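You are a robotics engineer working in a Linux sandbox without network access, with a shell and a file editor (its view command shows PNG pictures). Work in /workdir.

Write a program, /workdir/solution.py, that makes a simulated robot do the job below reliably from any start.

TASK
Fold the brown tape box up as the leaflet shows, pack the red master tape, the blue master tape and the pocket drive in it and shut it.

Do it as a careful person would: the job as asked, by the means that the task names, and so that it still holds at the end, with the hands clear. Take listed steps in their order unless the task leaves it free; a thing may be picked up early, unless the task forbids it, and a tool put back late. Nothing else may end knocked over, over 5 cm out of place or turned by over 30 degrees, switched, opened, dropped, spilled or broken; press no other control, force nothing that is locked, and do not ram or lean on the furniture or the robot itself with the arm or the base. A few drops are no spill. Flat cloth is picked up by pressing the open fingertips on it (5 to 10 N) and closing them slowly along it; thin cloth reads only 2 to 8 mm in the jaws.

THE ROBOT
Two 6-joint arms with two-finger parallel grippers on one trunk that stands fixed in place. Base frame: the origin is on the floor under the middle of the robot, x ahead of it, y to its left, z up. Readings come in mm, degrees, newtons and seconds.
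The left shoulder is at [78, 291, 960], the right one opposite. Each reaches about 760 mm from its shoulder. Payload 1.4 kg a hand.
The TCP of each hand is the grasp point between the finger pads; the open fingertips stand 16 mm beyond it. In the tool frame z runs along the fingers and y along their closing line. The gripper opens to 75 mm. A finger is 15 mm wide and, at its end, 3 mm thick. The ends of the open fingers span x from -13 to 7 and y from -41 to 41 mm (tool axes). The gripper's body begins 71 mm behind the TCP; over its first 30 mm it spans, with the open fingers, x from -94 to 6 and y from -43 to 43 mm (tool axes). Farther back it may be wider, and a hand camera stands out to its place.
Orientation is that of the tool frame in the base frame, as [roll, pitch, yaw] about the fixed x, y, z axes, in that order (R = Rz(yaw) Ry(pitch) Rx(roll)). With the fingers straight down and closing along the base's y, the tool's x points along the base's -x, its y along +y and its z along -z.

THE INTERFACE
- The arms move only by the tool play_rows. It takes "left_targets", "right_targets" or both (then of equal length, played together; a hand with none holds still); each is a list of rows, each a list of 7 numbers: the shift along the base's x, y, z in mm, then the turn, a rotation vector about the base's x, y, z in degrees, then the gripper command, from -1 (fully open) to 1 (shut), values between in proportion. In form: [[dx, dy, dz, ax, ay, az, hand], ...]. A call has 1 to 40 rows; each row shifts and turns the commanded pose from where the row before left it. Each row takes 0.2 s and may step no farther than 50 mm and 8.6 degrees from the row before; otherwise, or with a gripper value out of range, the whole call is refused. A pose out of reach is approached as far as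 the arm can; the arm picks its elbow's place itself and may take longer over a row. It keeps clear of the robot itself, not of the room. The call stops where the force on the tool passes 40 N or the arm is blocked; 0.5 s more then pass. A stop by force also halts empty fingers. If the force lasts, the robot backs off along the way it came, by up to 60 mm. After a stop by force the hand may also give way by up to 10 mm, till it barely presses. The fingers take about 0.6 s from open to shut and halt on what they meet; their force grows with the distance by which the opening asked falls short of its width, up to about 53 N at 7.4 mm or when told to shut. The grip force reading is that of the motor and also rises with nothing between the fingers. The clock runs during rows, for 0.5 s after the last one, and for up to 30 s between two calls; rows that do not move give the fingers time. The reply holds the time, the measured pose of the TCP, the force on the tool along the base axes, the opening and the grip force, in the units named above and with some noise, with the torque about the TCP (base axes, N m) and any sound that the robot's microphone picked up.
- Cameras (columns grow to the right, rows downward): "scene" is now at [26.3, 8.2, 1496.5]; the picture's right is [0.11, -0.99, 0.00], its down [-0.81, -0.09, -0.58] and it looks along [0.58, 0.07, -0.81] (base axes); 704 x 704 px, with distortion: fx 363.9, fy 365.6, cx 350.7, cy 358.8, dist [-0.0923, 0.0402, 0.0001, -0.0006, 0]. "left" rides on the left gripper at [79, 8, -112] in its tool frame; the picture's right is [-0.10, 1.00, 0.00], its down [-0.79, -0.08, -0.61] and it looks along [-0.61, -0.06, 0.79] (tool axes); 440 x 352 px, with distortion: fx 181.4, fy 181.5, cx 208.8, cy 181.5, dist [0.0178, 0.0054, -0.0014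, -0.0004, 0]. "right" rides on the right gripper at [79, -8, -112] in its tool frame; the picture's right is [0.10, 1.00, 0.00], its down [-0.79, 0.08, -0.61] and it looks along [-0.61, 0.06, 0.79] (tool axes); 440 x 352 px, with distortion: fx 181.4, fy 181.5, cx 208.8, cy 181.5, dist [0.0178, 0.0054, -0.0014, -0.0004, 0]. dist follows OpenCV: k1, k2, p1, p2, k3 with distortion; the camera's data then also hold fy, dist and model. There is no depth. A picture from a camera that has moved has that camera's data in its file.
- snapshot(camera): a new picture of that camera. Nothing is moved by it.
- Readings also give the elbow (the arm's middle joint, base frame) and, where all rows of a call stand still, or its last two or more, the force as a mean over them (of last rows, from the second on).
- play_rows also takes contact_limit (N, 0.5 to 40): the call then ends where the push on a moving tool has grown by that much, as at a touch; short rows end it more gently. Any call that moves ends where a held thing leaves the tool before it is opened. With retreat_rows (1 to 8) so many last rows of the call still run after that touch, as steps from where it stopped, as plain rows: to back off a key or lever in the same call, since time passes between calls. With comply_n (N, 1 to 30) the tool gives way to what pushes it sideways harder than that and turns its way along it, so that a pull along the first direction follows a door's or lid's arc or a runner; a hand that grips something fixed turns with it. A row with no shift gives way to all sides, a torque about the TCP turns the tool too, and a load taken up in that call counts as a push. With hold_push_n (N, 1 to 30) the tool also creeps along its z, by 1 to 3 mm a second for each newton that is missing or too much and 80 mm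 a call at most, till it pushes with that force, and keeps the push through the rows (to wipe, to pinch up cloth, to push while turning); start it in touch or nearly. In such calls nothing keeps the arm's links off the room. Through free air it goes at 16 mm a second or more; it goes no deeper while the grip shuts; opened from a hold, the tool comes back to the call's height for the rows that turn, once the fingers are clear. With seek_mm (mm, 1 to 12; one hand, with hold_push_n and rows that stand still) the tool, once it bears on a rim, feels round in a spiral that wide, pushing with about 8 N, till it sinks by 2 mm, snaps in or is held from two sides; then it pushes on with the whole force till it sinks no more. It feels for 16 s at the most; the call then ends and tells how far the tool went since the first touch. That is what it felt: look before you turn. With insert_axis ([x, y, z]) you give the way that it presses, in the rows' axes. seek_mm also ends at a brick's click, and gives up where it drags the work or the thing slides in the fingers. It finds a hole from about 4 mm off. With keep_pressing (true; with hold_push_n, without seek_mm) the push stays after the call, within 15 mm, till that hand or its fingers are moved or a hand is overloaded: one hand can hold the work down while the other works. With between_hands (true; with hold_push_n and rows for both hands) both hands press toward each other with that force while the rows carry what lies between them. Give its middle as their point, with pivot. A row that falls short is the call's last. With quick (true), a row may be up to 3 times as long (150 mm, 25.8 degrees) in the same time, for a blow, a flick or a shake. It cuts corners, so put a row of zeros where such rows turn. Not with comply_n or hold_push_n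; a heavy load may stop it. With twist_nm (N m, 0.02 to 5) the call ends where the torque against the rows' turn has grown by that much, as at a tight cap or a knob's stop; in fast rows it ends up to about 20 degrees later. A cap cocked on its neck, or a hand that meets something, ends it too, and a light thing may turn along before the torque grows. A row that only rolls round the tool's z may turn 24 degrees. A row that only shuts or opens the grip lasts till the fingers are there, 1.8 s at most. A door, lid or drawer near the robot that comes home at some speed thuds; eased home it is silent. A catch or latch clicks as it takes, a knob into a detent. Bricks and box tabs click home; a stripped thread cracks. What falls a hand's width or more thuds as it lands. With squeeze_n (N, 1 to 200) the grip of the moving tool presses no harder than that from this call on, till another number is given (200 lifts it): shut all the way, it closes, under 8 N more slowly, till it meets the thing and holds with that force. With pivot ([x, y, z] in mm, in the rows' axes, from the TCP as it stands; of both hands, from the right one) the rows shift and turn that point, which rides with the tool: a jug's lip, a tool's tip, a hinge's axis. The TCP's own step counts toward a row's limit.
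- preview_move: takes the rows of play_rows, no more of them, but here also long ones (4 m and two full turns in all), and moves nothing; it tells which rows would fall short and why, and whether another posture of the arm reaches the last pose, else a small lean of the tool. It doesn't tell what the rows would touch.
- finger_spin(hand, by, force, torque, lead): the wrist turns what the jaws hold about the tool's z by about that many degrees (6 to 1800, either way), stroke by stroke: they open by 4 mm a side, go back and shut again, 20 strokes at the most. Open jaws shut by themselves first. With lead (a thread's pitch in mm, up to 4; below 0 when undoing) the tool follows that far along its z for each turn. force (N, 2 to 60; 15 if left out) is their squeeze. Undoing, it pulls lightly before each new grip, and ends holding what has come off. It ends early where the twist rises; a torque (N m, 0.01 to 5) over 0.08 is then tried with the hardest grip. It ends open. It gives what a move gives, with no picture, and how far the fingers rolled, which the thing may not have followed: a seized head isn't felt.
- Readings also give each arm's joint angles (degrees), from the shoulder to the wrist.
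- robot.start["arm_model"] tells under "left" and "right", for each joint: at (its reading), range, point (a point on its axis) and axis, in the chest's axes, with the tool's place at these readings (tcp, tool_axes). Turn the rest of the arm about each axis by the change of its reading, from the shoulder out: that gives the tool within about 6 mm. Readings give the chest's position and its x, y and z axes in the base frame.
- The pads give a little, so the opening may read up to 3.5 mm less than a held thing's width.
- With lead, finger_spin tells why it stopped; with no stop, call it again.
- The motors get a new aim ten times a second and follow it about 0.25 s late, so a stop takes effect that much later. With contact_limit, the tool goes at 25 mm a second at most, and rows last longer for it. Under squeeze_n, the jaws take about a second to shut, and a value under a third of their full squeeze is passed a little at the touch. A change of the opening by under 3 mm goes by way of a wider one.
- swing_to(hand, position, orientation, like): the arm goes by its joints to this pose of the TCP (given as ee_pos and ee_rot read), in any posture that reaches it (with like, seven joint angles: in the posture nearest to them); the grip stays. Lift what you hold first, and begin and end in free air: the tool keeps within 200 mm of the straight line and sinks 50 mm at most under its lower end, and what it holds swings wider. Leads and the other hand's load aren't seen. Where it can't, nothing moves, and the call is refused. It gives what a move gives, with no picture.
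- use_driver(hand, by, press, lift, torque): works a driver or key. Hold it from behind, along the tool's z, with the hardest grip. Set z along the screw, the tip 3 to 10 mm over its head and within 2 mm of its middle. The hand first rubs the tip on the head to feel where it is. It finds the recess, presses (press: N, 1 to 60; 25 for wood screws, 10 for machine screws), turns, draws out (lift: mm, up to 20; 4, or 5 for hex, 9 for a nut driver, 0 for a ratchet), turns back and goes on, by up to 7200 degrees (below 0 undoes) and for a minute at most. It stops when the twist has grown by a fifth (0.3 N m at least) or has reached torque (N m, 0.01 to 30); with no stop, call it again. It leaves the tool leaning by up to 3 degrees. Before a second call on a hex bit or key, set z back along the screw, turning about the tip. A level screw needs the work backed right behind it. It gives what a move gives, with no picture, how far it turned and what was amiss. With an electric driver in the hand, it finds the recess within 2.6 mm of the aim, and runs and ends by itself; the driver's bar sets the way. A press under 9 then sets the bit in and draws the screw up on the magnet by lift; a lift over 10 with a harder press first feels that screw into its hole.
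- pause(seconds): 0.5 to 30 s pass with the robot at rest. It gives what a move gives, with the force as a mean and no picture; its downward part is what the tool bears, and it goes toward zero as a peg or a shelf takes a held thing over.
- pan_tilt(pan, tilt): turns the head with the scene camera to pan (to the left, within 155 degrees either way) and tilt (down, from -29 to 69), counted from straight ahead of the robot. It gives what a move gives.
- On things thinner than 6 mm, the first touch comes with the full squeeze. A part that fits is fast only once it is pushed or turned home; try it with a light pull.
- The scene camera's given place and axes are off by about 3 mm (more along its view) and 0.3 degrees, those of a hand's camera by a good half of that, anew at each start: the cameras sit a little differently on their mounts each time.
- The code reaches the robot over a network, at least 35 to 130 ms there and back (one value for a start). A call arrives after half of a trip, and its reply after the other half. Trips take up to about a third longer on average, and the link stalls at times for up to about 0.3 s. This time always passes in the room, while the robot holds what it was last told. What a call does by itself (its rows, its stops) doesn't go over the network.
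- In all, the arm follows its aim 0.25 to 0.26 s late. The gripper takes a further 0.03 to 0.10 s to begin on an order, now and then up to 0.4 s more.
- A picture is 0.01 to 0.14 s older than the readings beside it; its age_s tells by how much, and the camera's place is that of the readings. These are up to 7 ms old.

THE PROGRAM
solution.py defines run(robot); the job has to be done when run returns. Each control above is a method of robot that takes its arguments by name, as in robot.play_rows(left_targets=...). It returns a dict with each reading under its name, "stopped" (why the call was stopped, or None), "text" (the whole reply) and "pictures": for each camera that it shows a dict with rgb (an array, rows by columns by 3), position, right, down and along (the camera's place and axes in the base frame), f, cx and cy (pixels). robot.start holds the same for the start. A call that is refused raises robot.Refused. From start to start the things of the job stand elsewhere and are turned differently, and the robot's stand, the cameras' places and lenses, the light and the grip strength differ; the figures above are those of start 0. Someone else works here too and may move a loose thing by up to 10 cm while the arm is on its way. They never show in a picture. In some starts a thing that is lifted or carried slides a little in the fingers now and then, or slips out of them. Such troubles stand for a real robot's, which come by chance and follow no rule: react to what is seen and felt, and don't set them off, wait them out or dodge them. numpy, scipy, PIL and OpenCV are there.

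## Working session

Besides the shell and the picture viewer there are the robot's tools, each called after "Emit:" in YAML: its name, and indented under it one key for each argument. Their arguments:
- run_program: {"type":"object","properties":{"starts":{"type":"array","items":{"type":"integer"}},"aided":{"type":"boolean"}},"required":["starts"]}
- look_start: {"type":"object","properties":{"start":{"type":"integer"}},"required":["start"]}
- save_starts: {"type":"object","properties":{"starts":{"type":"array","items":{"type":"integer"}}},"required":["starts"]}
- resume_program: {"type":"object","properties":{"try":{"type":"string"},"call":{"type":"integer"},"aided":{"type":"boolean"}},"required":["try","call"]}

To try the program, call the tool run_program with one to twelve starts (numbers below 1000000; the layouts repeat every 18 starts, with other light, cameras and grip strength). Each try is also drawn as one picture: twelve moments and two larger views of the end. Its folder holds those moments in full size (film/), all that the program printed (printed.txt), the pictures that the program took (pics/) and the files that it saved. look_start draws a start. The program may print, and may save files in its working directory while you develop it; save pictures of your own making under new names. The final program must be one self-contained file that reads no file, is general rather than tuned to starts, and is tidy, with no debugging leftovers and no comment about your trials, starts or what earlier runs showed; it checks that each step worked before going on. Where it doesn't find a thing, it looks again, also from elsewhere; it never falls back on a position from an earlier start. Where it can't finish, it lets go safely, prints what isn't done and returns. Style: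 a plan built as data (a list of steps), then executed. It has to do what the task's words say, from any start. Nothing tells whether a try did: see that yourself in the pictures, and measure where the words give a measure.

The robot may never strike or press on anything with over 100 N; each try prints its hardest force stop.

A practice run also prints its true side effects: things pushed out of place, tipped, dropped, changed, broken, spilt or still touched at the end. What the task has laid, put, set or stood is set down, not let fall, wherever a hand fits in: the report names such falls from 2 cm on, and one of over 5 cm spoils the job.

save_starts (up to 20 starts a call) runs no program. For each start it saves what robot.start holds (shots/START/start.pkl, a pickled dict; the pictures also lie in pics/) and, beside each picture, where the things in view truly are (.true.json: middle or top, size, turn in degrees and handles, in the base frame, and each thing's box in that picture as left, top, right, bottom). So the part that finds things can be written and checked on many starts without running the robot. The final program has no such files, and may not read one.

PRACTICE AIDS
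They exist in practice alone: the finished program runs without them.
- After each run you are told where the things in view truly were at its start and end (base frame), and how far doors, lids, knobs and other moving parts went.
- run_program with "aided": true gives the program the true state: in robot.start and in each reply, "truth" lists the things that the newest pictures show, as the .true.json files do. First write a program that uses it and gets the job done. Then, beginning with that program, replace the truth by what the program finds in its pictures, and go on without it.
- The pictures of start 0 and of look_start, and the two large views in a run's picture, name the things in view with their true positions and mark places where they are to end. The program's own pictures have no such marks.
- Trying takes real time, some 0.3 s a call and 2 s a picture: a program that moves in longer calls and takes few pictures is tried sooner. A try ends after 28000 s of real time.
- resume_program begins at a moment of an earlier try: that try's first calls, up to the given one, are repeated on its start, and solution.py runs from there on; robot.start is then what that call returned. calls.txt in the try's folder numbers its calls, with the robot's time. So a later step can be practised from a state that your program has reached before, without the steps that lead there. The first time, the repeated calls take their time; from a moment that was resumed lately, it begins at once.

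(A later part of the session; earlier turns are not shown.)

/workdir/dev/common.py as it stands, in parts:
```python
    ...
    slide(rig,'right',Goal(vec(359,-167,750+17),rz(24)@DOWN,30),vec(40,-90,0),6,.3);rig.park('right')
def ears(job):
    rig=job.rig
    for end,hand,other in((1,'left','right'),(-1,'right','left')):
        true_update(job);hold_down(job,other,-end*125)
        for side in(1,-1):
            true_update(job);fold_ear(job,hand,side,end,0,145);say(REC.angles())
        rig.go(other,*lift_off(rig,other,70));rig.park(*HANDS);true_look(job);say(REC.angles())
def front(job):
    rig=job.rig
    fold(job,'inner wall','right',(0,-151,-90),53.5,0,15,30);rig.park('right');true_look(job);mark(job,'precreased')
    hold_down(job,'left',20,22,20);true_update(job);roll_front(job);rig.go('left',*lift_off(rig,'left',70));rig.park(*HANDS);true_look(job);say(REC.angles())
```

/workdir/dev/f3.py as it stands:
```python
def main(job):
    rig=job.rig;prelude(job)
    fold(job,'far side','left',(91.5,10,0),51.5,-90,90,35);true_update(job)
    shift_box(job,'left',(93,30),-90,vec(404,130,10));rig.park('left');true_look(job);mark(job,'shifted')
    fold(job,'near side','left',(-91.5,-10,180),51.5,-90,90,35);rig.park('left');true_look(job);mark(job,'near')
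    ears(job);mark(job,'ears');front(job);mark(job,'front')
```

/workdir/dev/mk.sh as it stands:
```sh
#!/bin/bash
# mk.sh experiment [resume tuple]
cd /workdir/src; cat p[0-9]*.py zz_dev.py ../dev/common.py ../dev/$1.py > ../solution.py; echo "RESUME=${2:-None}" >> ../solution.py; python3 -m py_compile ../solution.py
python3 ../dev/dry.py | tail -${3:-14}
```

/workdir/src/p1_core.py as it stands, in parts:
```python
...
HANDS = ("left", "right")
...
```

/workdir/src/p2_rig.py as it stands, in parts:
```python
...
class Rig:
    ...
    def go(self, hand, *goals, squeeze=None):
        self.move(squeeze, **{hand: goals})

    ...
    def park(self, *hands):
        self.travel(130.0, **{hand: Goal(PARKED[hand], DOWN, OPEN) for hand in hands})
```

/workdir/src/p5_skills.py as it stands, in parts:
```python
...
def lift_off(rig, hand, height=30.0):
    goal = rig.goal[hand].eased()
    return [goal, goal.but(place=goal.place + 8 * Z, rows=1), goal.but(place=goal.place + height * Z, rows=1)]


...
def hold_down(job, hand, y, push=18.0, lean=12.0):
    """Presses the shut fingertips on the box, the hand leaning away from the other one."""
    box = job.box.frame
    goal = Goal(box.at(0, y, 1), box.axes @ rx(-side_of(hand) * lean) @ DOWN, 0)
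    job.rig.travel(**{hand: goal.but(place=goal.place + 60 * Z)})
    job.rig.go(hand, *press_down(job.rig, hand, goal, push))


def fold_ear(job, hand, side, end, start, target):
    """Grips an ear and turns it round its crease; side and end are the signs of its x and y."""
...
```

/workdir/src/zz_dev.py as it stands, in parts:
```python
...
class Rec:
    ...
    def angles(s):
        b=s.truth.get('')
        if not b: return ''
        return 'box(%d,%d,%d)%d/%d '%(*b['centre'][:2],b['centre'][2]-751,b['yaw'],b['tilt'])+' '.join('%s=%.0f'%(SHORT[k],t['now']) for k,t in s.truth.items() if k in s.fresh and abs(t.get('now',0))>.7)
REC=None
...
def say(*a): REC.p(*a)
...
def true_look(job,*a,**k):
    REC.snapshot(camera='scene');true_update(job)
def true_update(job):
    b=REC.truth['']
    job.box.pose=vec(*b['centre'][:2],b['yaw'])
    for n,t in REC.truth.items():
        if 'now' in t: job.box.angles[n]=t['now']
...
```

View /workdir/pics/b.png

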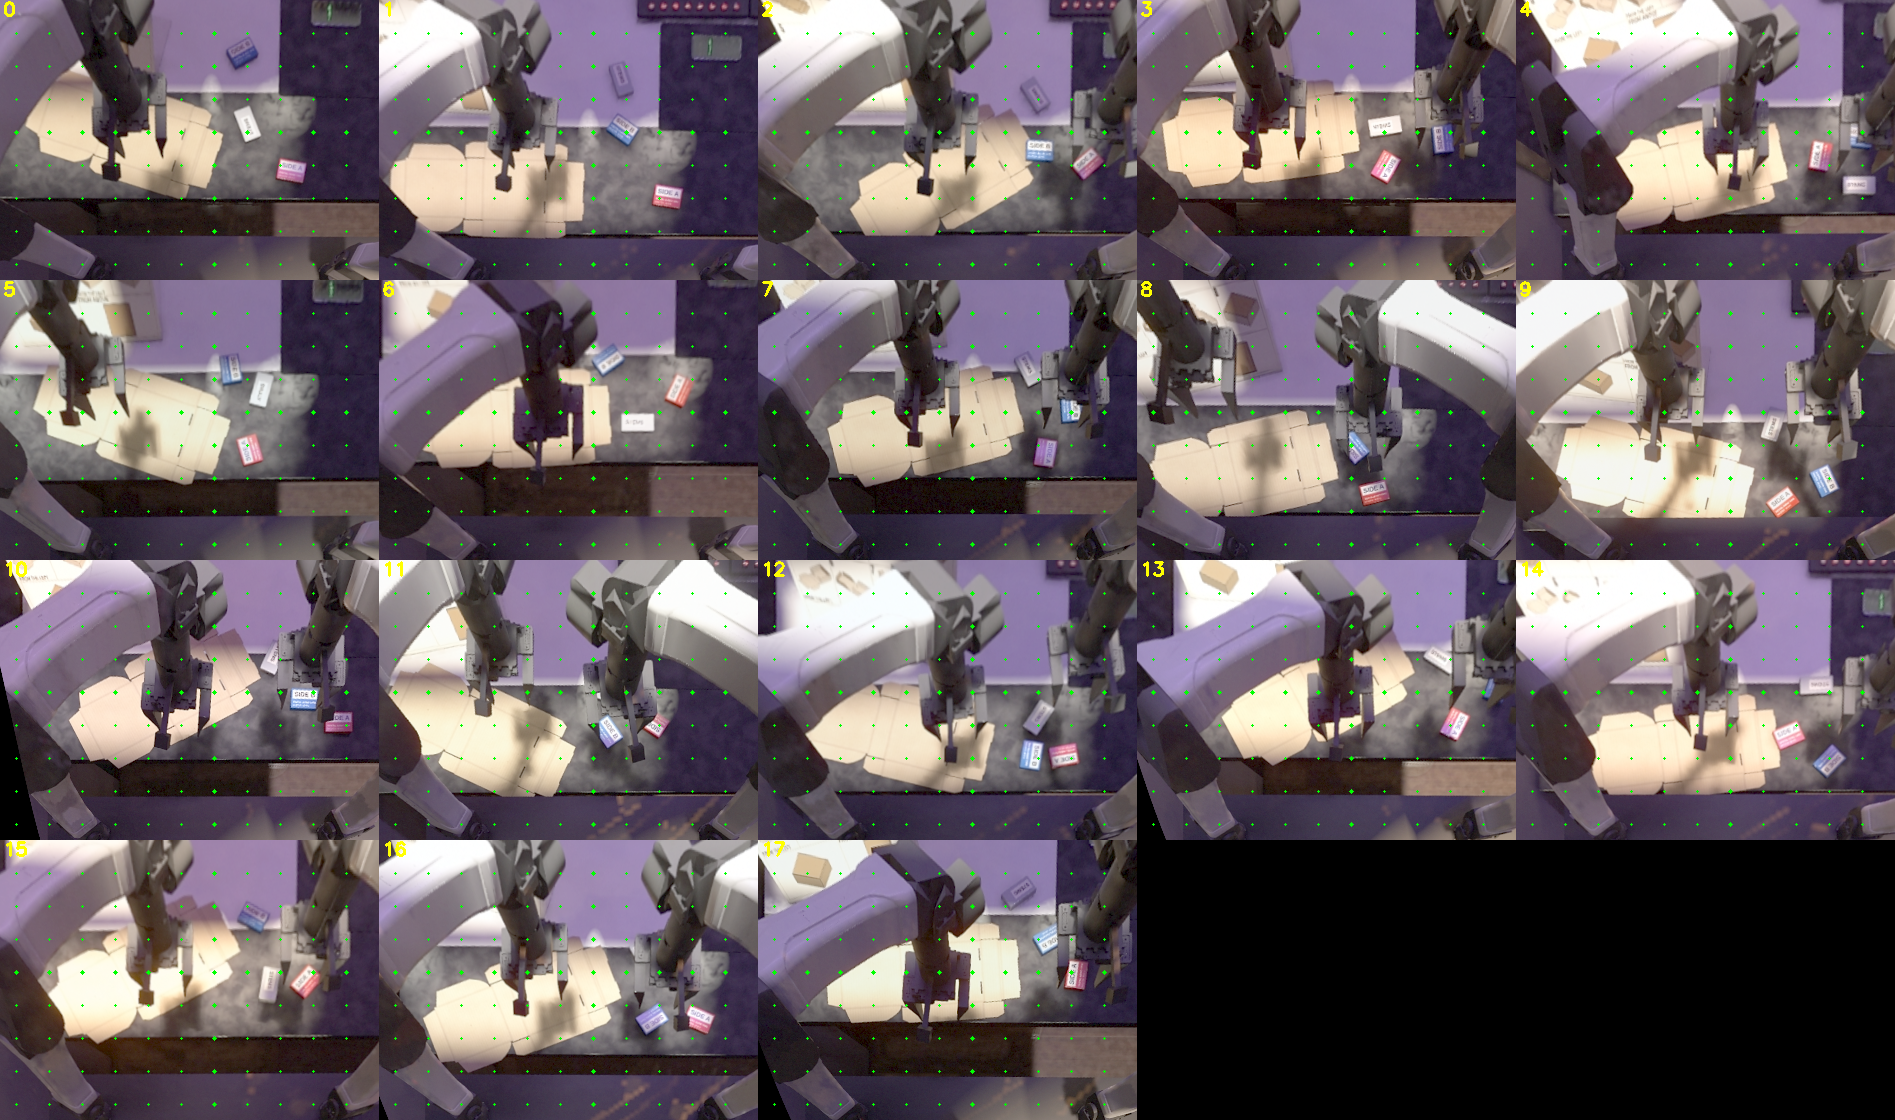

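```bash
cd /workdir; python3 - <<'E'
import json,glob
for s in range(18):
    T={}
    for f in glob.glob(f'shots/{s}/pics/000_*.true.json'):
        for t in json.load(open(f))['things']:
            n=t['name']
            if n=='brown tape box' or 'box' not in n: T[(n,tuple(round(v) for v in t.get('centre',t.get('top'))[:3]))]=t
    print(s,' '.join('%s%s/%d'%(n.split()[-1][:4],c[:2] if 'leaf' not in n else c,t['yaw']) for (n,c),t in sorted(T.items())).replace(', ',','))
E
cat dev/cam.py dev/flatfit.py dev/ba.py
```

```text
0 box(473,196)/-17 tape(380,-229)/-100 tape(735,-81)/-60 driv(519,-97)/22
1 box(331,238)/-1 tape(309,-217)/-99 tape(509,-84)/-125 driv(659,-80)/-162
2 box(396,18)/31 tape(401,-340)/-48 tape(438,-197)/-91 driv(609,-185)/33
3 box(503,188)/8 tape(390,-104)/150 tape(473,-275)/6 driv(512,-102)/-81
4 box(394,42)/13 tape(416,-272)/-10 tape(473,-385)/-96 driv(329,-387)/-90
5 box(461,178)/-19 tape(380,-98)/16 tape(622,-43)/-172 driv(559,-134)/-16
6 box(478,157)/3 tape(557,-254)/-25 tape(648,-42)/125 driv(460,-130)/-90
7 box(472,62)/14 tape(368,-218)/171 tape(503,-296)/-176 driv(621,-168)/-153
8 box(341,257)/13 tape(255,-68)/-76 tape(389,-7)/40 driv(542,-41)/97
9 box(299,153)/-14 tape(229,-148)/-53 tape(291,-273)/-155 driv(460,-122)/-17
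10 box(530,78)/27 tape(407,-374)/-90 tape(476,-271)/-92 driv(603,-180)/155
11 box(345,273)/-25 tape(376,-44)/-145 tape(404,-179)/56 driv(517,-44)/165
12 box(363,146)/-14 tape(302,-277)/100 tape(303,-181)/171 driv(416,-202)/146
13 box(535,28)/28 tape(396,-310)/153 tape(507,-436)/161 driv(591,-269)/-122
14 box(331,69)/7 tape(283,-289)/136 tape(359,-167)/-66 driv(508,-250)/91
15 box(537,145)/27 tape(456,-270)/-42 tape(650,-115)/-119 driv(450,-161)/171
16 box(425,139)/21 tape(351,-312)/-113 tape(351,-173)/123 driv(569,-156)/-60
17 box(497,71)/4 tape(485,-302)/-7 tape(592,-222)/120 driv(731,-131)/126
import json, numpy as np, cv2
def loadpic(f):
    f=f.replace('.png','')
    d=json.load(open(f+'.json')); d={k:(np.array(v) if isinstance(v,list) else v) for k,v in d.items()}
    d['rgb']=cv2.imread(f+'.png')[:,:,::-1].copy(); return d
def campose(d):
    u,_,vt=np.linalg.svd(np.stack([d['right'],d['down'],d['along']],1)); return np.array(d['position'],float),u@vt
def proj(d,P,pose=None):
    t,R=pose or campose(d); c=(np.asarray(P,float)-t)@R
    z=np.maximum(c[...,2],1e-3); x=c[...,0]/z;y=c[...,1]/z;k1,k2,p1,p2,k3=d['dist'];r=np.minimum(x*x+y*y,4)
    g=1+k1*r+k2*r*r+k3*r**3
    return np.stack([d['f']*(x*g+2*p1*x*y+p2*(r+2*x*x))+d['cx'],d['fy']*(y*g+p1*(r+2*y*y)+2*p2*x*y)+d['cy']],-1)
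def loadrun(run):
    import glob,pickle
    run=glob.glob(f'/workdir/runs/{run:03d}_*')[0] if isinstance(run,int) else run
    L=pickle.load(open(run+'/log.pkl','rb')); fs=sorted(f for f in glob.glob(run+'/pics/*.png')); snaps=[i for i,l in enumerate(L) if l[0]=='snapshot']
    fs=fs[len(fs)-len(snaps):]; out=[]
    for i,f in zip(snaps,fs):
        j=i
        while L[j][0]=='snapshot': j-=1
        out.append(dict(i=i,file=f,cam=L[i][1]['camera'],state=L[j][2],truth=L[i][2].get('truth')))
    return L,out
from cam import *; from kin import *; import pickle,glob
exec(open('model.py').read())
from scipy.ndimage import map_coordinates
np.set_printoptions(suppress=True,precision=2,linewidth=200)
def gripmask(d,h,w):
    sg=1 if h=='left' else -1
    t=np.array([79,7.8*sg,-112.]);al=unit([-.61,-.06*sg,.79]);r=unit([-.1*sg,1,0]);r=unit(r-al*(r@al));Rc=np.stack([r,np.cross(al,r),al],1)
    m=np.zeros(d['rgb'].shape[:2],'uint8')
    parts=[[(x,y,z) for x in(-94,8) for y in(-47,47) for z in(-71,-108)],[(x,y,z) for x in(-70,-10) for y in(-32,32) for z in(-100,-160)]]
    for s in(1,-1):
        parts.append([(x,s*(w/2+y),z) for x,ys,z in((7,(-1,4),17),(-8,(-1,4),17),(8,(-1,13),-30),(8,(-1,25),-75),(-75,(-1,25),-75),(-25,(-1,10),-10)) for y in ys])
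    for p in parts: cv2.fillConvexPoly(m,cv2.convexHull(proj(d,np.array(p,float),(t,Rc)).round().astype('int32')),1)
    return cv2.dilate(m,np.ones((5,5),'uint8'))
def outline(step=5):
    S=[];N=[];I=[]
    for n,(par,pv,ax,o) in PANELS.items():
        for k,(a,b) in enumerate(zip(o,np.roll(o,-1,0))):
            L=np.linalg.norm(b-a);t=(b-a)/L;nr=np.array([t[1],-t[0],0])
            for u in np.arange(2.5,L-2,step):
                p=a+t*u
                if any(cv2.pointPolygonTest(q[3][:,:2].astype('float32'),tuple((p+nr*e)[:2]),False)>=0 for q in PANELS.values() for e in(1,6)): continue
                S.append(p);N.append(nr);I.append((n,k))
    return np.array(S),np.array(N),I
S,N,I=outline()
def feat(d):
    a=d['rgb'].astype('float32'); return cv2.GaussianBlur(np.maximum(a[...,0]*1.0-a[...,2]*.3,0)**.8,(0,0),.7)
def fit(d,Rb,tb,mask,pose=None,ranges=(22,14,8,5,3,2,2)):
    t,R=pose or campose(d);t0,R0=t,R;F=feat(d);P=S@Rb.T+tb;Nw=N@Rb.T;H,W=F.shape
    for rg in ranges:
        uv=proj(d,P,(t,R));tg=proj(d,P+np.cross([0,0,1],Nw),(t,R))-uv;nn=np.stack([tg[:,1],-tg[:,0]],1);nn/=np.linalg.norm(nn,axis=1)[:,None]+1e-9
        nn*=np.sign(((proj(d,P+Nw,(t,R))-uv)*nn).sum(1))[:,None]
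        ok=(uv[:,0]>3)&(uv[:,0]<W-4)&(uv[:,1]>3)&(uv[:,1]<H-4)&(((P-t)@R)[:,2]>20)
        ok[ok]&=mask[uv[ok,1].astype(int),uv[ok,0].astype(int)]==0
        s=np.arange(-rg-1,rg+1.01,.5);Q=uv[:,None]+nn[:,None]*s[None,:,None]
        v=map_coordinates(F,[Q[...,1],Q[...,0]],order=1,mode='nearest');mk=map_coordinates(mask,[Q[...,1],Q[...,0]],order=0,mode='nearest')
        g=(v[:,:-2]-v[:,2:])*(mk[:,1:-1]==0);k=g[:,1:-1].argmax(1)+1;i=np.arange(len(k))
        a,b,c=g[i,k-1],g[i,k],g[i,k+1];off=s[1:-1][k]+.5*np.clip(.5*(a-c)/np.minimum(a-2*b+c,-1e-6),-1,1)
        ok&=b>2.5; tgt=uv+nn*off[:,None]
        for it in range(6):
            def res(x): return ((proj(d,P[ok],(t+x[:3],rv(x[3:]/200)@R))-tgt[ok])*nn[ok]).sum(1)
            r0=res(np.zeros(6));J=np.stack([(res(e*.01)-r0)/.01 for e in np.eye(6)],1)
            w=1/(1+(r0/max(.5,rg/4))**2)**2*.2;pr=np.r_[t-t0,200*logR(R@R0.T)]
            Hs=J.T@(J*w[:,None])*(1 if rg<6 else .05)*10+np.eye(6)/100
            x=-np.linalg.solve(Hs,J.T@(w*r0)*(1 if rg<6 else .05)*10+pr/100);t=t+x[:3];R=rv(x[3:]/200)@R
    return t,R,ok,r0,tgt,np.linalg.inv(Hs),nn
def draw(d,pose,Rb,tb,mask):
    im=cv2.resize(((d['rgb']/255.)**.7*255).astype('uint8'),None,fx=2,fy=2,interpolation=cv2.INTER_CUBIC)
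    for u in proj(d,S@Rb.T+tb,pose): 
        if abs(u).max()<2000: cv2.circle(im,tuple((u*2+.5).round().astype(int)),1,(0,0,255),-1)
    cs,_=cv2.findContours(cv2.resize(mask,None,fx=2,fy=2),cv2.RETR_LIST,cv2.CHAIN_APPROX_NONE);cv2.drawContours(im,cs,-1,(0,255,0),1)
    return im[::-1,::-1]
if __name__=='__main__':
    L,sn=loadrun(4);out=[];ims=[]
    Rb=rz(7.1);tb=np.array([331,69,753.])
    for z in sn:
        if z['cam']!='scene':
            o=z['state'];i=z['i'];h=z['cam'];d=loadpic(z['file']);m=gripmask(d,h,o[h+'_grip_width'])
            t,R,ok,r,tgt,C,nn=fit(d,Rb,tb,m);t0,R0=campose(d);p=np.array(o[h+'_ee_pos']);dR=R@R0.T
            pt=t+dR@(p-t0)
            print(i,h[0],ok.sum(),'%.2f'%np.median(abs(r)),'dp',pt-p,'dR',np.degrees(logR(dR)),'sd %.1f'%np.sqrt(np.trace(C[:3,:3])),np.array(o[h+'_joint angles'])[[0,1,3,4,5,6]].round().astype(int))
            ims.append(cv2.resize(draw(d,(t,R),Rb,tb,m),None,fx=.66,fy=.66,interpolation=cv2.INTER_AREA))
    ims=ims[:3]+ims[20:23]
    cv2.imwrite('../pics/a.png',np.vstack([np.hstack(ims[i:i+3]) for i in (0,3)])[:,:,::-1])
from flatfit import *
from scipy.optimize import least_squares
import sys
run=int(sys.argv[1]) if len(sys.argv)>1 else 4
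L,sn=loadrun(run);st=L[0][2]
b=[t for t in st['truth'] if t['name']=='brown tape box'][0]
Rb=rz(7.1);tb=np.array([331,69,753.])
def grav(ch,q):
    t,R,P,A=ch.fk(q,True)
    com=[(P[1]+P[2])/2,(P[2]+P[3])/2,P[4],t+R@[-40,0,-100]];m=[1.2,.9,.7,.9];first=[1,2,3,5]
    return np.array([sum(A[j]@np.cross(c-P[j],[0,0,-9.81e-3*mm]) for c,mm,f in zip(com,m,first) if f>=j) for j in range(6)])
allres=[]
for h in('left','right'):
    ch=Chain(st['arm_model'][h],np.array(st['chest position']));V=[]
    for z in sn:
        if z['cam']!=h: continue
        o=z['state'];d=loadpic(z['file']);q=np.array(o[h+'_joint angles'])[[0,1,3,4,5,6]]
        j=z['i']-1;k=j-1
        while L[k][0]=='snapshot':k-=1
        qp=np.array(L[k][2][h+'_joint angles'])[[0,1,3,4,5,6]]
        V.append(dict(d=d,q=q,m=gripmask(d,h,o[h+'_grip_width']),g=grav(ch,q),dir=np.sign(q-qp),p=np.array(o[h+'_ee_pos']),R=rpy(o[h+'_ee_rot']),pose=None))
    print('fk check',np.max([np.linalg.norm(ch.fk(v['q'])[0]-v['p']) for v in V]))
    def pose(v,x):
        dq=x[:6]+x[6:12]*v['g']+x[12:18]*np.tanh(v['g']/.05)+x[18:24]*v['dir']
        p0,R0=ch.fk(v['q']);p1,R1=ch.fk(v['q']+dq);dR=R1@R0.T;t,R=campose(v['d'])
        return p1+dR@(t-p0)+R@x[24:27]+x[30:33],rv([0,0,x[33]/57.3])@dR@R@rv(np.radians(x[27:30])),p1-p0+x[30:33],dR
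    for rep in range(2):
        for v in V:
            t,R,ok,r,tgt,C,nn=fit(v['d'],Rb,tb,v['m'],v['pose'],(22,14,8,5,3,2,2) if rep==0 else (4,3,2,2)); v.update(t=t,Rf=R,H=np.linalg.cholesky(np.linalg.inv(C)).T,ok=ok,r=r,nn=nn)
        for name,sd in (('offsets',[3]*6+[1e-4]*18),('+sag',[3]*6+[1]*6+[1e-4]*12),('+play',[3]*6+[1]*12+[1e-4]*6),('+dir',[3]*6+[1]*18)):
            sd=np.array(sd+[1]*3+[.2]*3+[20]*3+[.2])
            def f(x):
                o=[x/sd]
                for v in V:
                    t,R,_,_=pose(v,x);o.append(v['H']@np.r_[t-v['t'],200*logR(R@v['Rf'].T)]/3)
                return np.concatenate(o)
            s=least_squares(f,np.zeros(34),loss='soft_l1',x_scale=sd)
            if rep:
                e=[]
                for v in V:
                    t,R,dp,dR=pose(v,s.x);t0,R0=campose(v['d']);loc=R0.T@(v['p']-t0);e.append(t+R@loc-v['t']-v['Rf']@loc)
                print(h,name,'cost %.0f'%s.cost,'tip rms',np.sqrt(np.mean(np.square(e),0)),'\n   off',s.x[:6],'sag',s.x[6:12],'\n   play',s.x[12:18],'dir',s.x[18:24],'\n   cam',s.x[24:30],'base',s.x[30:])
        for v in V: v['pose']=pose(v,s.x)[:2]
    print('g range',np.min([v['g'] for v in V],0),np.max([v['g'] for v in V],0))
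    for v in V:
        P=S@Rb.T+tb;sc=((proj(v['d'],P+N@Rb.T,(v['t'],v['Rf']))-proj(v['d'],P,(v['t'],v['Rf'])))*v['nn']).sum(1)
        for i,r in zip(np.where(v['ok'])[0],v['r']):
            if sc[i]>.45: allres.append((i,-r/sc[i]))
import collections;E=collections.defaultdict(list)
for i,r in allres:E[I[i]].append(r)
print(' '.join('%s%d:%.1f(%d)'%(k[0],k[1],np.median(v),len(v)) for k,v in sorted(E.items())))
```

```bash
cd /workdir; python3 - <<'E'
s=open('dev/common.py').read()
a=s.index('def ears');b=s.index('def front')
s=s[:a]+'''def ears(job):
    rig=job.rig
    true_update(job);hold_down(job,'right',-185,12,35)
    for end in(1,-1):
        for side in(1,-1):
            true_update(job);fold_ear(job,'left',side,end,0,145);say(REC.angles())
    rig.go('right',*lift_off(rig,'right',70));rig.park(*HANDS);true_look(job);say(REC.angles())
'''+s[b:]
open('dev/common.py','w').write(s)
E
sed -i 's/vec(404,130,10)/vec(402,140,8)/' dev/f3.py; dev/mk.sh f3
```

```text
relaxed #103 left [513.  15. 778.] 10 deg 0 mm [ 28.  60.  55.  60.  86. 114.]
relaxed #119 right [421.   7. 750.] 4 deg 0 mm [ 42.  80.  24.  84. 107.  31.]
relaxed #123 right [421.   7. 750.] 4 deg 0 mm [ 42.  80.  24.  84. 107.  31.]
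relaxed #127 right [421.   7. 750.] 4 deg 0 mm [ 42.  80.  24.  84. 107.  31.]
relaxed #131 right [421.   7. 750.] 4 deg 0 mm [ 42.  80.  24.  84. 107.  31.]
relaxed #135 right [421.   7. 750.] 4 deg 0 mm [ 42.  80.  24.  84. 107.  31.]
relaxed #139 right [421.   7. 750.] 4 deg 0 mm [ 42.  80.  24.  84. 107.  31.]
relaxed #143 right [421.   7. 750.] 4 deg 0 mm [ 42.  80.  24.  84. 107.  31.]
relaxed #147 right [421.   7. 750.] 4 deg 0 mm [ 42.  80.  24.  84. 107.  31.]
relaxed #151 right [421.   7. 750.] 4 deg 0 mm [ 42.  80.  24.  84. 107.  31.]
relaxed #181 right [415.  46. 880.] 6 deg 0 mm [42. 64. 24. 84. 91. 36.]
#183 wall 0 sim 428.40000000000043
```

```bash
cd /workdir; sed -i 's/vec(402,140,8)/vec(402,128,6)/' dev/f3.py; dev/mk.sh f3 None 3
```

```text
relaxed #103 left [508.  -1. 778.] 10 deg 0 mm [ 30.  62.  52.  62.  86. 114.]
#183 wall 0 sim 428.0000000000004
```

Emit:
run_program:
  starts: [14]
  aided: true

```text
start 14: the program ran to its end; ended at 395 s after 145 calls; force stops 0; side effects: none; picture: runs/038_start14/film.png
truly, at the start (base frame, mm): brown tape box middle [331.0, 69.0, 751.0], turned 7.0 degrees; master tape middle [359.0, -167.0, 760.0], turned -66.0 degrees; brown tape box inside top [331.0, 70.0, 753.0], turned 7.0 degrees; master tape middle [283.0, -289.0, 758.0], turned 136.0 degrees; pocket drive middle [508.0, -250.0, 760.0], turned 91.0 degrees; brown tape box left side middle [215.0, 54.0, 751.0], turned to -0.0 degrees (shut 90.0, open 0.0); brown tape box front wall middle [347.0, -53.0, 751.0], turned to -0.0 degrees (shut 90.0, open 0.0); brown tape box left front ear middle [231.0, -68.0, 751.0], turned to -0.0 degrees (shut 90.0, open 0.0); brown tape box back wall middle [316.0,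 190.0, 751.0], turned to 0.0 degrees (shut 90.0, open 0.0); brown tape box left back ear middle [200.0, 175.0, 751.0], turned to 0.0 degrees (shut 90.0, open 0.0); brown tape box wall top middle [350.0, -81.0, 751.0], turned to -0.0 degrees (shut 90.0, open 0.0); brown tape box right side middle [448.0, 83.0, 751.0], turned to -0.0 degrees (shut 90.0, open 0.0); brown tape box inner wall middle [354.0, -110.0, 751.0], turned to 0.0 degrees (shut 90.0, open 0.0); brown tape box right front ear middle [463.0, -38.0, 751.0], turned to -0.0 degrees (shut 90.0, open 0.0); brown tape box right back ear middle [432.0, 204.0, 751.0], turned to 0.0 degrees (shut 90.0, open 0.0); brown tape box lid middle [302.0, 306.0, 751.0], turned to 0.0 degrees (shut 90.0, open 0.0)
truly, at the end (base frame, mm): brown tape box middle [386.0, 144.0, 752.0], turned 8.0 degrees; master tape middle [396.0, -250.0, 758.0], turned -66.0 degrees; brown tape box inside top [386.0, 146.0, 753.0], turned 8.0 degrees; master tape middle [283.0, -289.0, 758.0], turned 136.0 degrees; pocket drive middle [508.0, -250.0, 760.0], turned 91.0 degrees; brown tape box left lid wing middle [246.0, 370.0, 752.0], turned to 0.2 degrees (shut 90.0, open 0.0); brown tape box lid flap middle [338.0, 493.0, 752.0], turned to 0.0 degrees (shut 90.0, open 0.0); brown tape box lid middle [353.0, 381.0, 751.0], turned to 0.0 degrees (shut 90.0, open 0.0); brown tape box left back ear middle [306.0, 232.0, 781.0], turned to 80.8 degrees (shut 90.0, open 0.0); brown tape box back wall middle [369.0, 265.0, 751.0], turned to -0.0 degrees (shut 90.0, open 0.0); brown tape box right lid wing middle [459.0, 399.0, 752.0], turned to 0.1 degrees (shut 90.0, open 0.0); brown tape box right back ear middle [439.0, 250.0, 780.0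], turned to 80.4 degrees (shut 90.0, open 0.0); brown tape box left side middle [291.0, 131.0, 777.0], turned to 81.1 degrees (shut 90.0, open 0.0)
truly, parts that move: brown tape box left side turns from 90 (shut) to 0 (open) degrees: -0 at the start, -0 to 139.1 on the way, 81.1 at the end; brown tape box front wall turns from 90 (shut) to 0 (open) degrees: -0 at the start, -0.9 to 95.2 on the way, 76.6 at the end; brown tape box left front ear turns from 90 (shut) to 0 (open) degrees: -0 at the start, -9.4 to 144.8 on the way, 86.8 at the end; brown tape box back wall turns from 90 (shut) to 0 (open) degrees: 0 at the start, -1.2 to 0.2 on the way, -0 at the end; brown tape box left back ear turns from 90 (shut) to 0 (open) degrees: 0 at the start, -9.3 to 145.3 on the way, 80.8 at the end; brown tape box wall top turns from 90 (shut) to 0 (open) degrees: -0 at the start, -0.2 to 61.2 on the way, 39 at the end; brown tape box right side turns from 90 (shut) to 0 (open) degrees: -0 at the start, -0 to 141.9 on the way, 82.9 at the end; brown tape box inner wall turns from 90 (shut) to 0 (open) degrees: 0 at the start, -0.5 to 21.9 on the way, 9.8 at the end
```

```bash
cd /workdir; cat $(ls -d runs/* | tail -1)/log.txt | grep -v 'shut in' | cut -c1-200 | tail -75
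```

```text
#20 far side 30.3
#23 tilt 87 53 in [-27.8  -2.5] out [ 8.4 21. ] w 43.1 F [ 5 20] box(330,68,0)7/0 fS=93
#24 far side 45.2
#27 tilt 125 29 in [-34.5  -2.4] out [-17.5   9. ] w 20.5 F [ 4 21] box(332,68,0)7/0 fS=132
#28 far side 68.9
#30 over 26 in [-52.1  -1.9] out [-30.3  13. ] w 26.4 F [ 4 22] box(332,68,0)7/0 fS=142 fFE=-15 fBE=-15
#31 far side 82.6
#35 shift l want [170  79  30] is [171  81  28] F [-1  0  0] w 2.1 box(401,128,2)6/1 fS=89 
#38 ===== shifted t=106
#39 near side 0.2
#42 tilt 18 69 in [-12.9  -0. ] out [49.2 14.1] w 63.7 F [ 4 22] box(398,128,0)6/0 nS=20 fS=82
#43 near side 3.2
#46 tilt 50 64 in [-13.8  -1.8] out [32.9 31.2] w 57.2 F [ 5 22] box(394,127,0)6/0 nS=50 fS=82
#47 near side 20.7
#50 tilt 72 59 in [-10.9  -1.4] out [28.  27.5] w 48.5 F [ 3 21] box(397,128,0)6/0 nS=32 fS=82
#51 near side 32.3
#54 tilt 91 51 in [-21.8  -2.1] out [11.6 21.2] w 40.7 F [ 4 21] box(396,129,0)7/0 nS=96 fS=82
#55 near side 46.8
#58 tilt 125 30 in [-28.3  -2.3] out [-11.9   9.4] w 20.2 F [ 5 22] box(392,129,0)6/0 nS=131 fS=82
#59 near side 67.1
#61 over 26 in [-46.4  -3.3] out [-24.9  12.1] w 26.5 F [ 4 22] box(392,130,0)6/0 nS=139 nFE=-9 nBE=-9 fS=82
#62 near side 80.8
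#65 ===== near t=185
#69 down 0 l want [ 92 139  28] is [ 91 136  27] F [ 1 -1  0] w 35.6 box(392,130,1)6/0 fS=82 
#70 ear l want [ 49 109  28] is [ 51 108  25] F [-1  1  0] w 2.0 box(392,130,1)6/0 fS=90 fBE=69 
#71 ear l want [66 56 28] is [68 58 26] F [0 1 0] w 2.0 box(392,130,1)6/0 nS=81 fS=90 fBE=145 
#72 box(392,130,1)6/0 nS=81 fS=83 fBE=81
#74 down 0 l want [-92 121  28] is [-92 121  27] F [-1 -1  0] w 36.3 box(392,130,1)6/0 nS=81 fBE=81 
#75 ear l want [-66 103  28] is [-67 102  27] F [ 0  0 -2] w 2.1 box(391,130,2)7/0 nS=90 FW=-1 nBE=70 IW=1 fBE=81 
#76 ear l want [-76  71  28] is [-77  69  26] F [ 1  0 -1] w 2.1 box(391,130,1)7/0 nS=90 nBE=145 fS=83 fBE=81 
#77 box(391,130,1)7/0 nS=81 nBE=82 fBE=81
#79 down 15 l want [  80 -138   28] is [  79 -141   29] F [ 3 -1  1] w 51.2 box(391,130,1)7/0 nS=81 nBE=82 fS=83 fBE=81 
#80 ear l want [  49 -109   28] is [  48 -112   27] F [1 0 0] w 2.1 box(391,130,1)7/0 nS=81 nBE=82 fS=90 fFE=70 fBE=81 
#81 ear l want [ 66 -56  28] is [ 65 -56  27] F [-1  1  0] w 2.1 box(391,130,1)7/0 nS=81 BW=-1 nBE=82 fS=90 fFE=145 fBE=81 
#82 box(391,130,1)7/0 nS=81 nBE=82 fS=83 fFE=81 fBE=81
#84 down 0 l want [ -92 -121   28] is [ -94 -123   27] F [-1  1  0] w 35.5 box(391,130,1)7/0 nS=81 nBE=82 fS=83 fFE=81 fBE=81 
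#85 ear l want [ -66 -103   28] is [ -64 -103   26] F [0 1 0] w 1.9 box(390,130,1)7/0 nS=89 nFE=69 nBE=82 fS=83 fFE=81 fBE=81 
#86 ear l want [-76 -71  28] is [-76 -70  27] F [0 0 0] w 1.9 box(390,130,2)7/1 nS=89 FW=1 nFE=145 BW=-1 nBE=82 fS=83 fFE=81 fBE=81 
#87 box(390,130,1)7/0 nS=81 nFE=81 nBE=82 fS=83 fFE=81 fBE=81
#90 box(390,130,1)7/0 nS=81 nBE=82 fBE=81
#90 ===== ears t=281
#91 inner wall 0.0
#94 tilt 32 68 in [-20.7   0.2] out [32.7 23. ] w 58.1 F [ 0 24] box(390,128,1)7/0 nS=81 nFE=81 nBE=82 WT=1 fS=84 fFE=101 fBE=81
#95 inner wall 0.30000000000000004
#98 tilt 33 68 in [-14.4   0.1] out [41.  24.7] w 60.6 F [ 6 24] box(390,126,1)7/0 nS=81 nFE=81 nBE=81 WT=19 fS=84 IW=15 fFE=97 fBE=81
#99 inner wall 3.2
#102 tilt 42 66 in [-11.4  -0.4] out [39.2 26. ] w 57.1 F [ 5 23] box(390,123,1)7/0 nS=81 nFE=81 nBE=81 WT=22 fS=85 IW=17 fFE=97 fBE=81
#103 inner wall 6.300000000000001
#106 tilt 45 66 in [-13.4  -0.5] out [35.6 24.8] w 55.2 F [ 4 24] box(391,124,1)8/0 nS=81 nFE=81 nBE=81 WT=6 fS=85 IW=3 fFE=100 fBE=81
#107 inner wall 9.0
#110 tilt 48 65 in [-8.6 -0.2] out [39.9 26. ] w 55.1 F [ 6 27] box(390,128,1)8/0 nS=81 nFE=81 nBE=81 WT=3 fS=83 IW=4 fFE=82 fBE=80
#111 inner wall 9.7
#114 tilt 49 65 in [-13.5   0.4] out [37.1 25.8] w 56.6 F [ 4 24] box(389,132,0)8/0 nS=81 nFE=81 nBE=81 WT=24 fS=85 IW=22 fFE=94 fBE=80
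#115 inner wall 12.5
#118 ===== precreased t=352
#122 under r want [   0 -200    9] is [  -5 -197   10] F [-1 -1  0] w 0.0 box(388,133,0)8/0 nS=81 nFE=81 nBE=81 WT=7 fS=83 IW=5 fFE=81 fBE=80 
#123 lift r want [   0 -185   13] is [  -4 -193   15] F [ 1 -7  0] w 0.0 box(388,133,0)8/0 nS=81 nFE=81 nBE=81 WT=9 fS=83 IW=8 fFE=81 fBE=80 
#124 lift r want [   0 -170   19] is [  -4 -187   22] F [ -2 -12   2] w 0.0 box(388,135,0)8/0 nS=81 nFE=81 nBE=81 WT=14 fS=83 IW=12 fFE=81 fBE=80 
#125 lift r want [   0 -155   24] is [   0 -150   40] F [-1 -7  2] w 0.0 box(388,136,0)8/0 nS=81 FW=12 nFE=81 nBE=81 WT=37 fS=83 IW=22 fFE=81 fBE=80 
#126 lift r want [   0 -140   30] is [   3 -134   47] F [-3 -5  0] w 0.0 box(388,136,0)8/0 nS=81 FW=39 nFE=81 nBE=81 WT=23 fS=83 IW=10 fFE=81 fBE=80 
#127 lift r want [   0 -125   36] is [   3 -107   60] F [-1 -3  0] w 0.0 box(388,136,0)8/0 nS=79 FW=71 nFE=85 nBE=81 WT=19 fS=81 IW=8 fFE=85 fBE=80 
#128 lift r want [   0 -110   40] is [  1 -87  64] F [ 0 -2 -1] w 0.0 box(388,136,0)8/0 nS=79 FW=91 nFE=93 nBE=81 WT=18 fS=81 IW=8 fFE=92 fBE=80 
#129 lift r want [  0 -99  42] is [  1 -83  63] F [-1 -6  3] w 0.0 box(388,136,0)8/0 nS=79 FW=93 nFE=107 nBE=81 WT=21 fS=80 IW=8 fFE=110 fBE=80 
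#132 back r want [   0 -135   66] is [  -2 -134   66] F [3 0 0] w 0.0 box(388,136,0)8/0 nS=78 FW=50 nFE=81 nBE=81 WT=16 fS=80 IW=8 fFE=81 fBE=80 
#133 lift r want [   0 -110   70] is [ -2 -97  79] F [-1 -2  0] w 29.8 box(388,136,0)8/0 nS=78 FW=78 nFE=86 nBE=81 WT=16 fS=79 IW=8 fFE=87 fBE=80 
#134 lift r want [  0 -85  70] is [ -2 -75  77] F [-2 -3  1] w 45.6 box(388,136,0)8/0 nS=78 FW=92 nFE=95 nBE=81 WT=24 fS=79 IW=12 fFE=96 fBE=80 
#135 up r want [  0 -62  67] is [ -2 -62  69] F [-1 -5  5] w 50.3 box(388,136,0)8/0 nS=77 FW=95 nFE=117 nBE=81 WT=41 fS=78 IW=18 fFE=122 fBE=80 
#137 level r want [   0 -100   30] is [  -3 -105   36] F [-1 -3 11] w 47.2 box(388,136,0)8/0 nS=77 FW=95 nFE=117 nBE=81 WT=50 fS=78 IW=20 fFE=121 fBE=80 
#138 45 r want [   0 -100   27] is [  0 -96  55] F [-1 -3 16] w 32.9 box(388,136,0)8/0 nS=78 FW=95 nFE=119 nBE=81 WT=53 fS=78 IW=20 fFE=120 fBE=80 
#140 80 r want [  0 -99  16] is [  2 -81  56] F [-2 -1 12] w 14.1 box(388,136,0)8/0 nS=80 FW=94 nFE=120 nBE=81 WT=58 fS=80 IW=21 fFE=120 fBE=80 
#141 shut r want [  0 -99  14] is [  3 -74  57] F [ 0  2 12] w 0.0 box(388,136,0)8/0 nS=82 FW=93 nFE=117 nBE=81 WT=61 fS=82 IW=19 fFE=118 fBE=80 
#142 off r want [   0 -105   80] is [  -1 -104   88] F [-4 -4 -1] w 21.4 box(388,136,0)8/0 nS=81 FW=77 nFE=87 nBE=81 WT=39 fS=83 IW=10 fFE=87 fBE=80 
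#145 box(386,144,1)8/0 nS=81 nBE=81 fBE=80
#145 ===== front t=394
#145 wall 490 sim None
```

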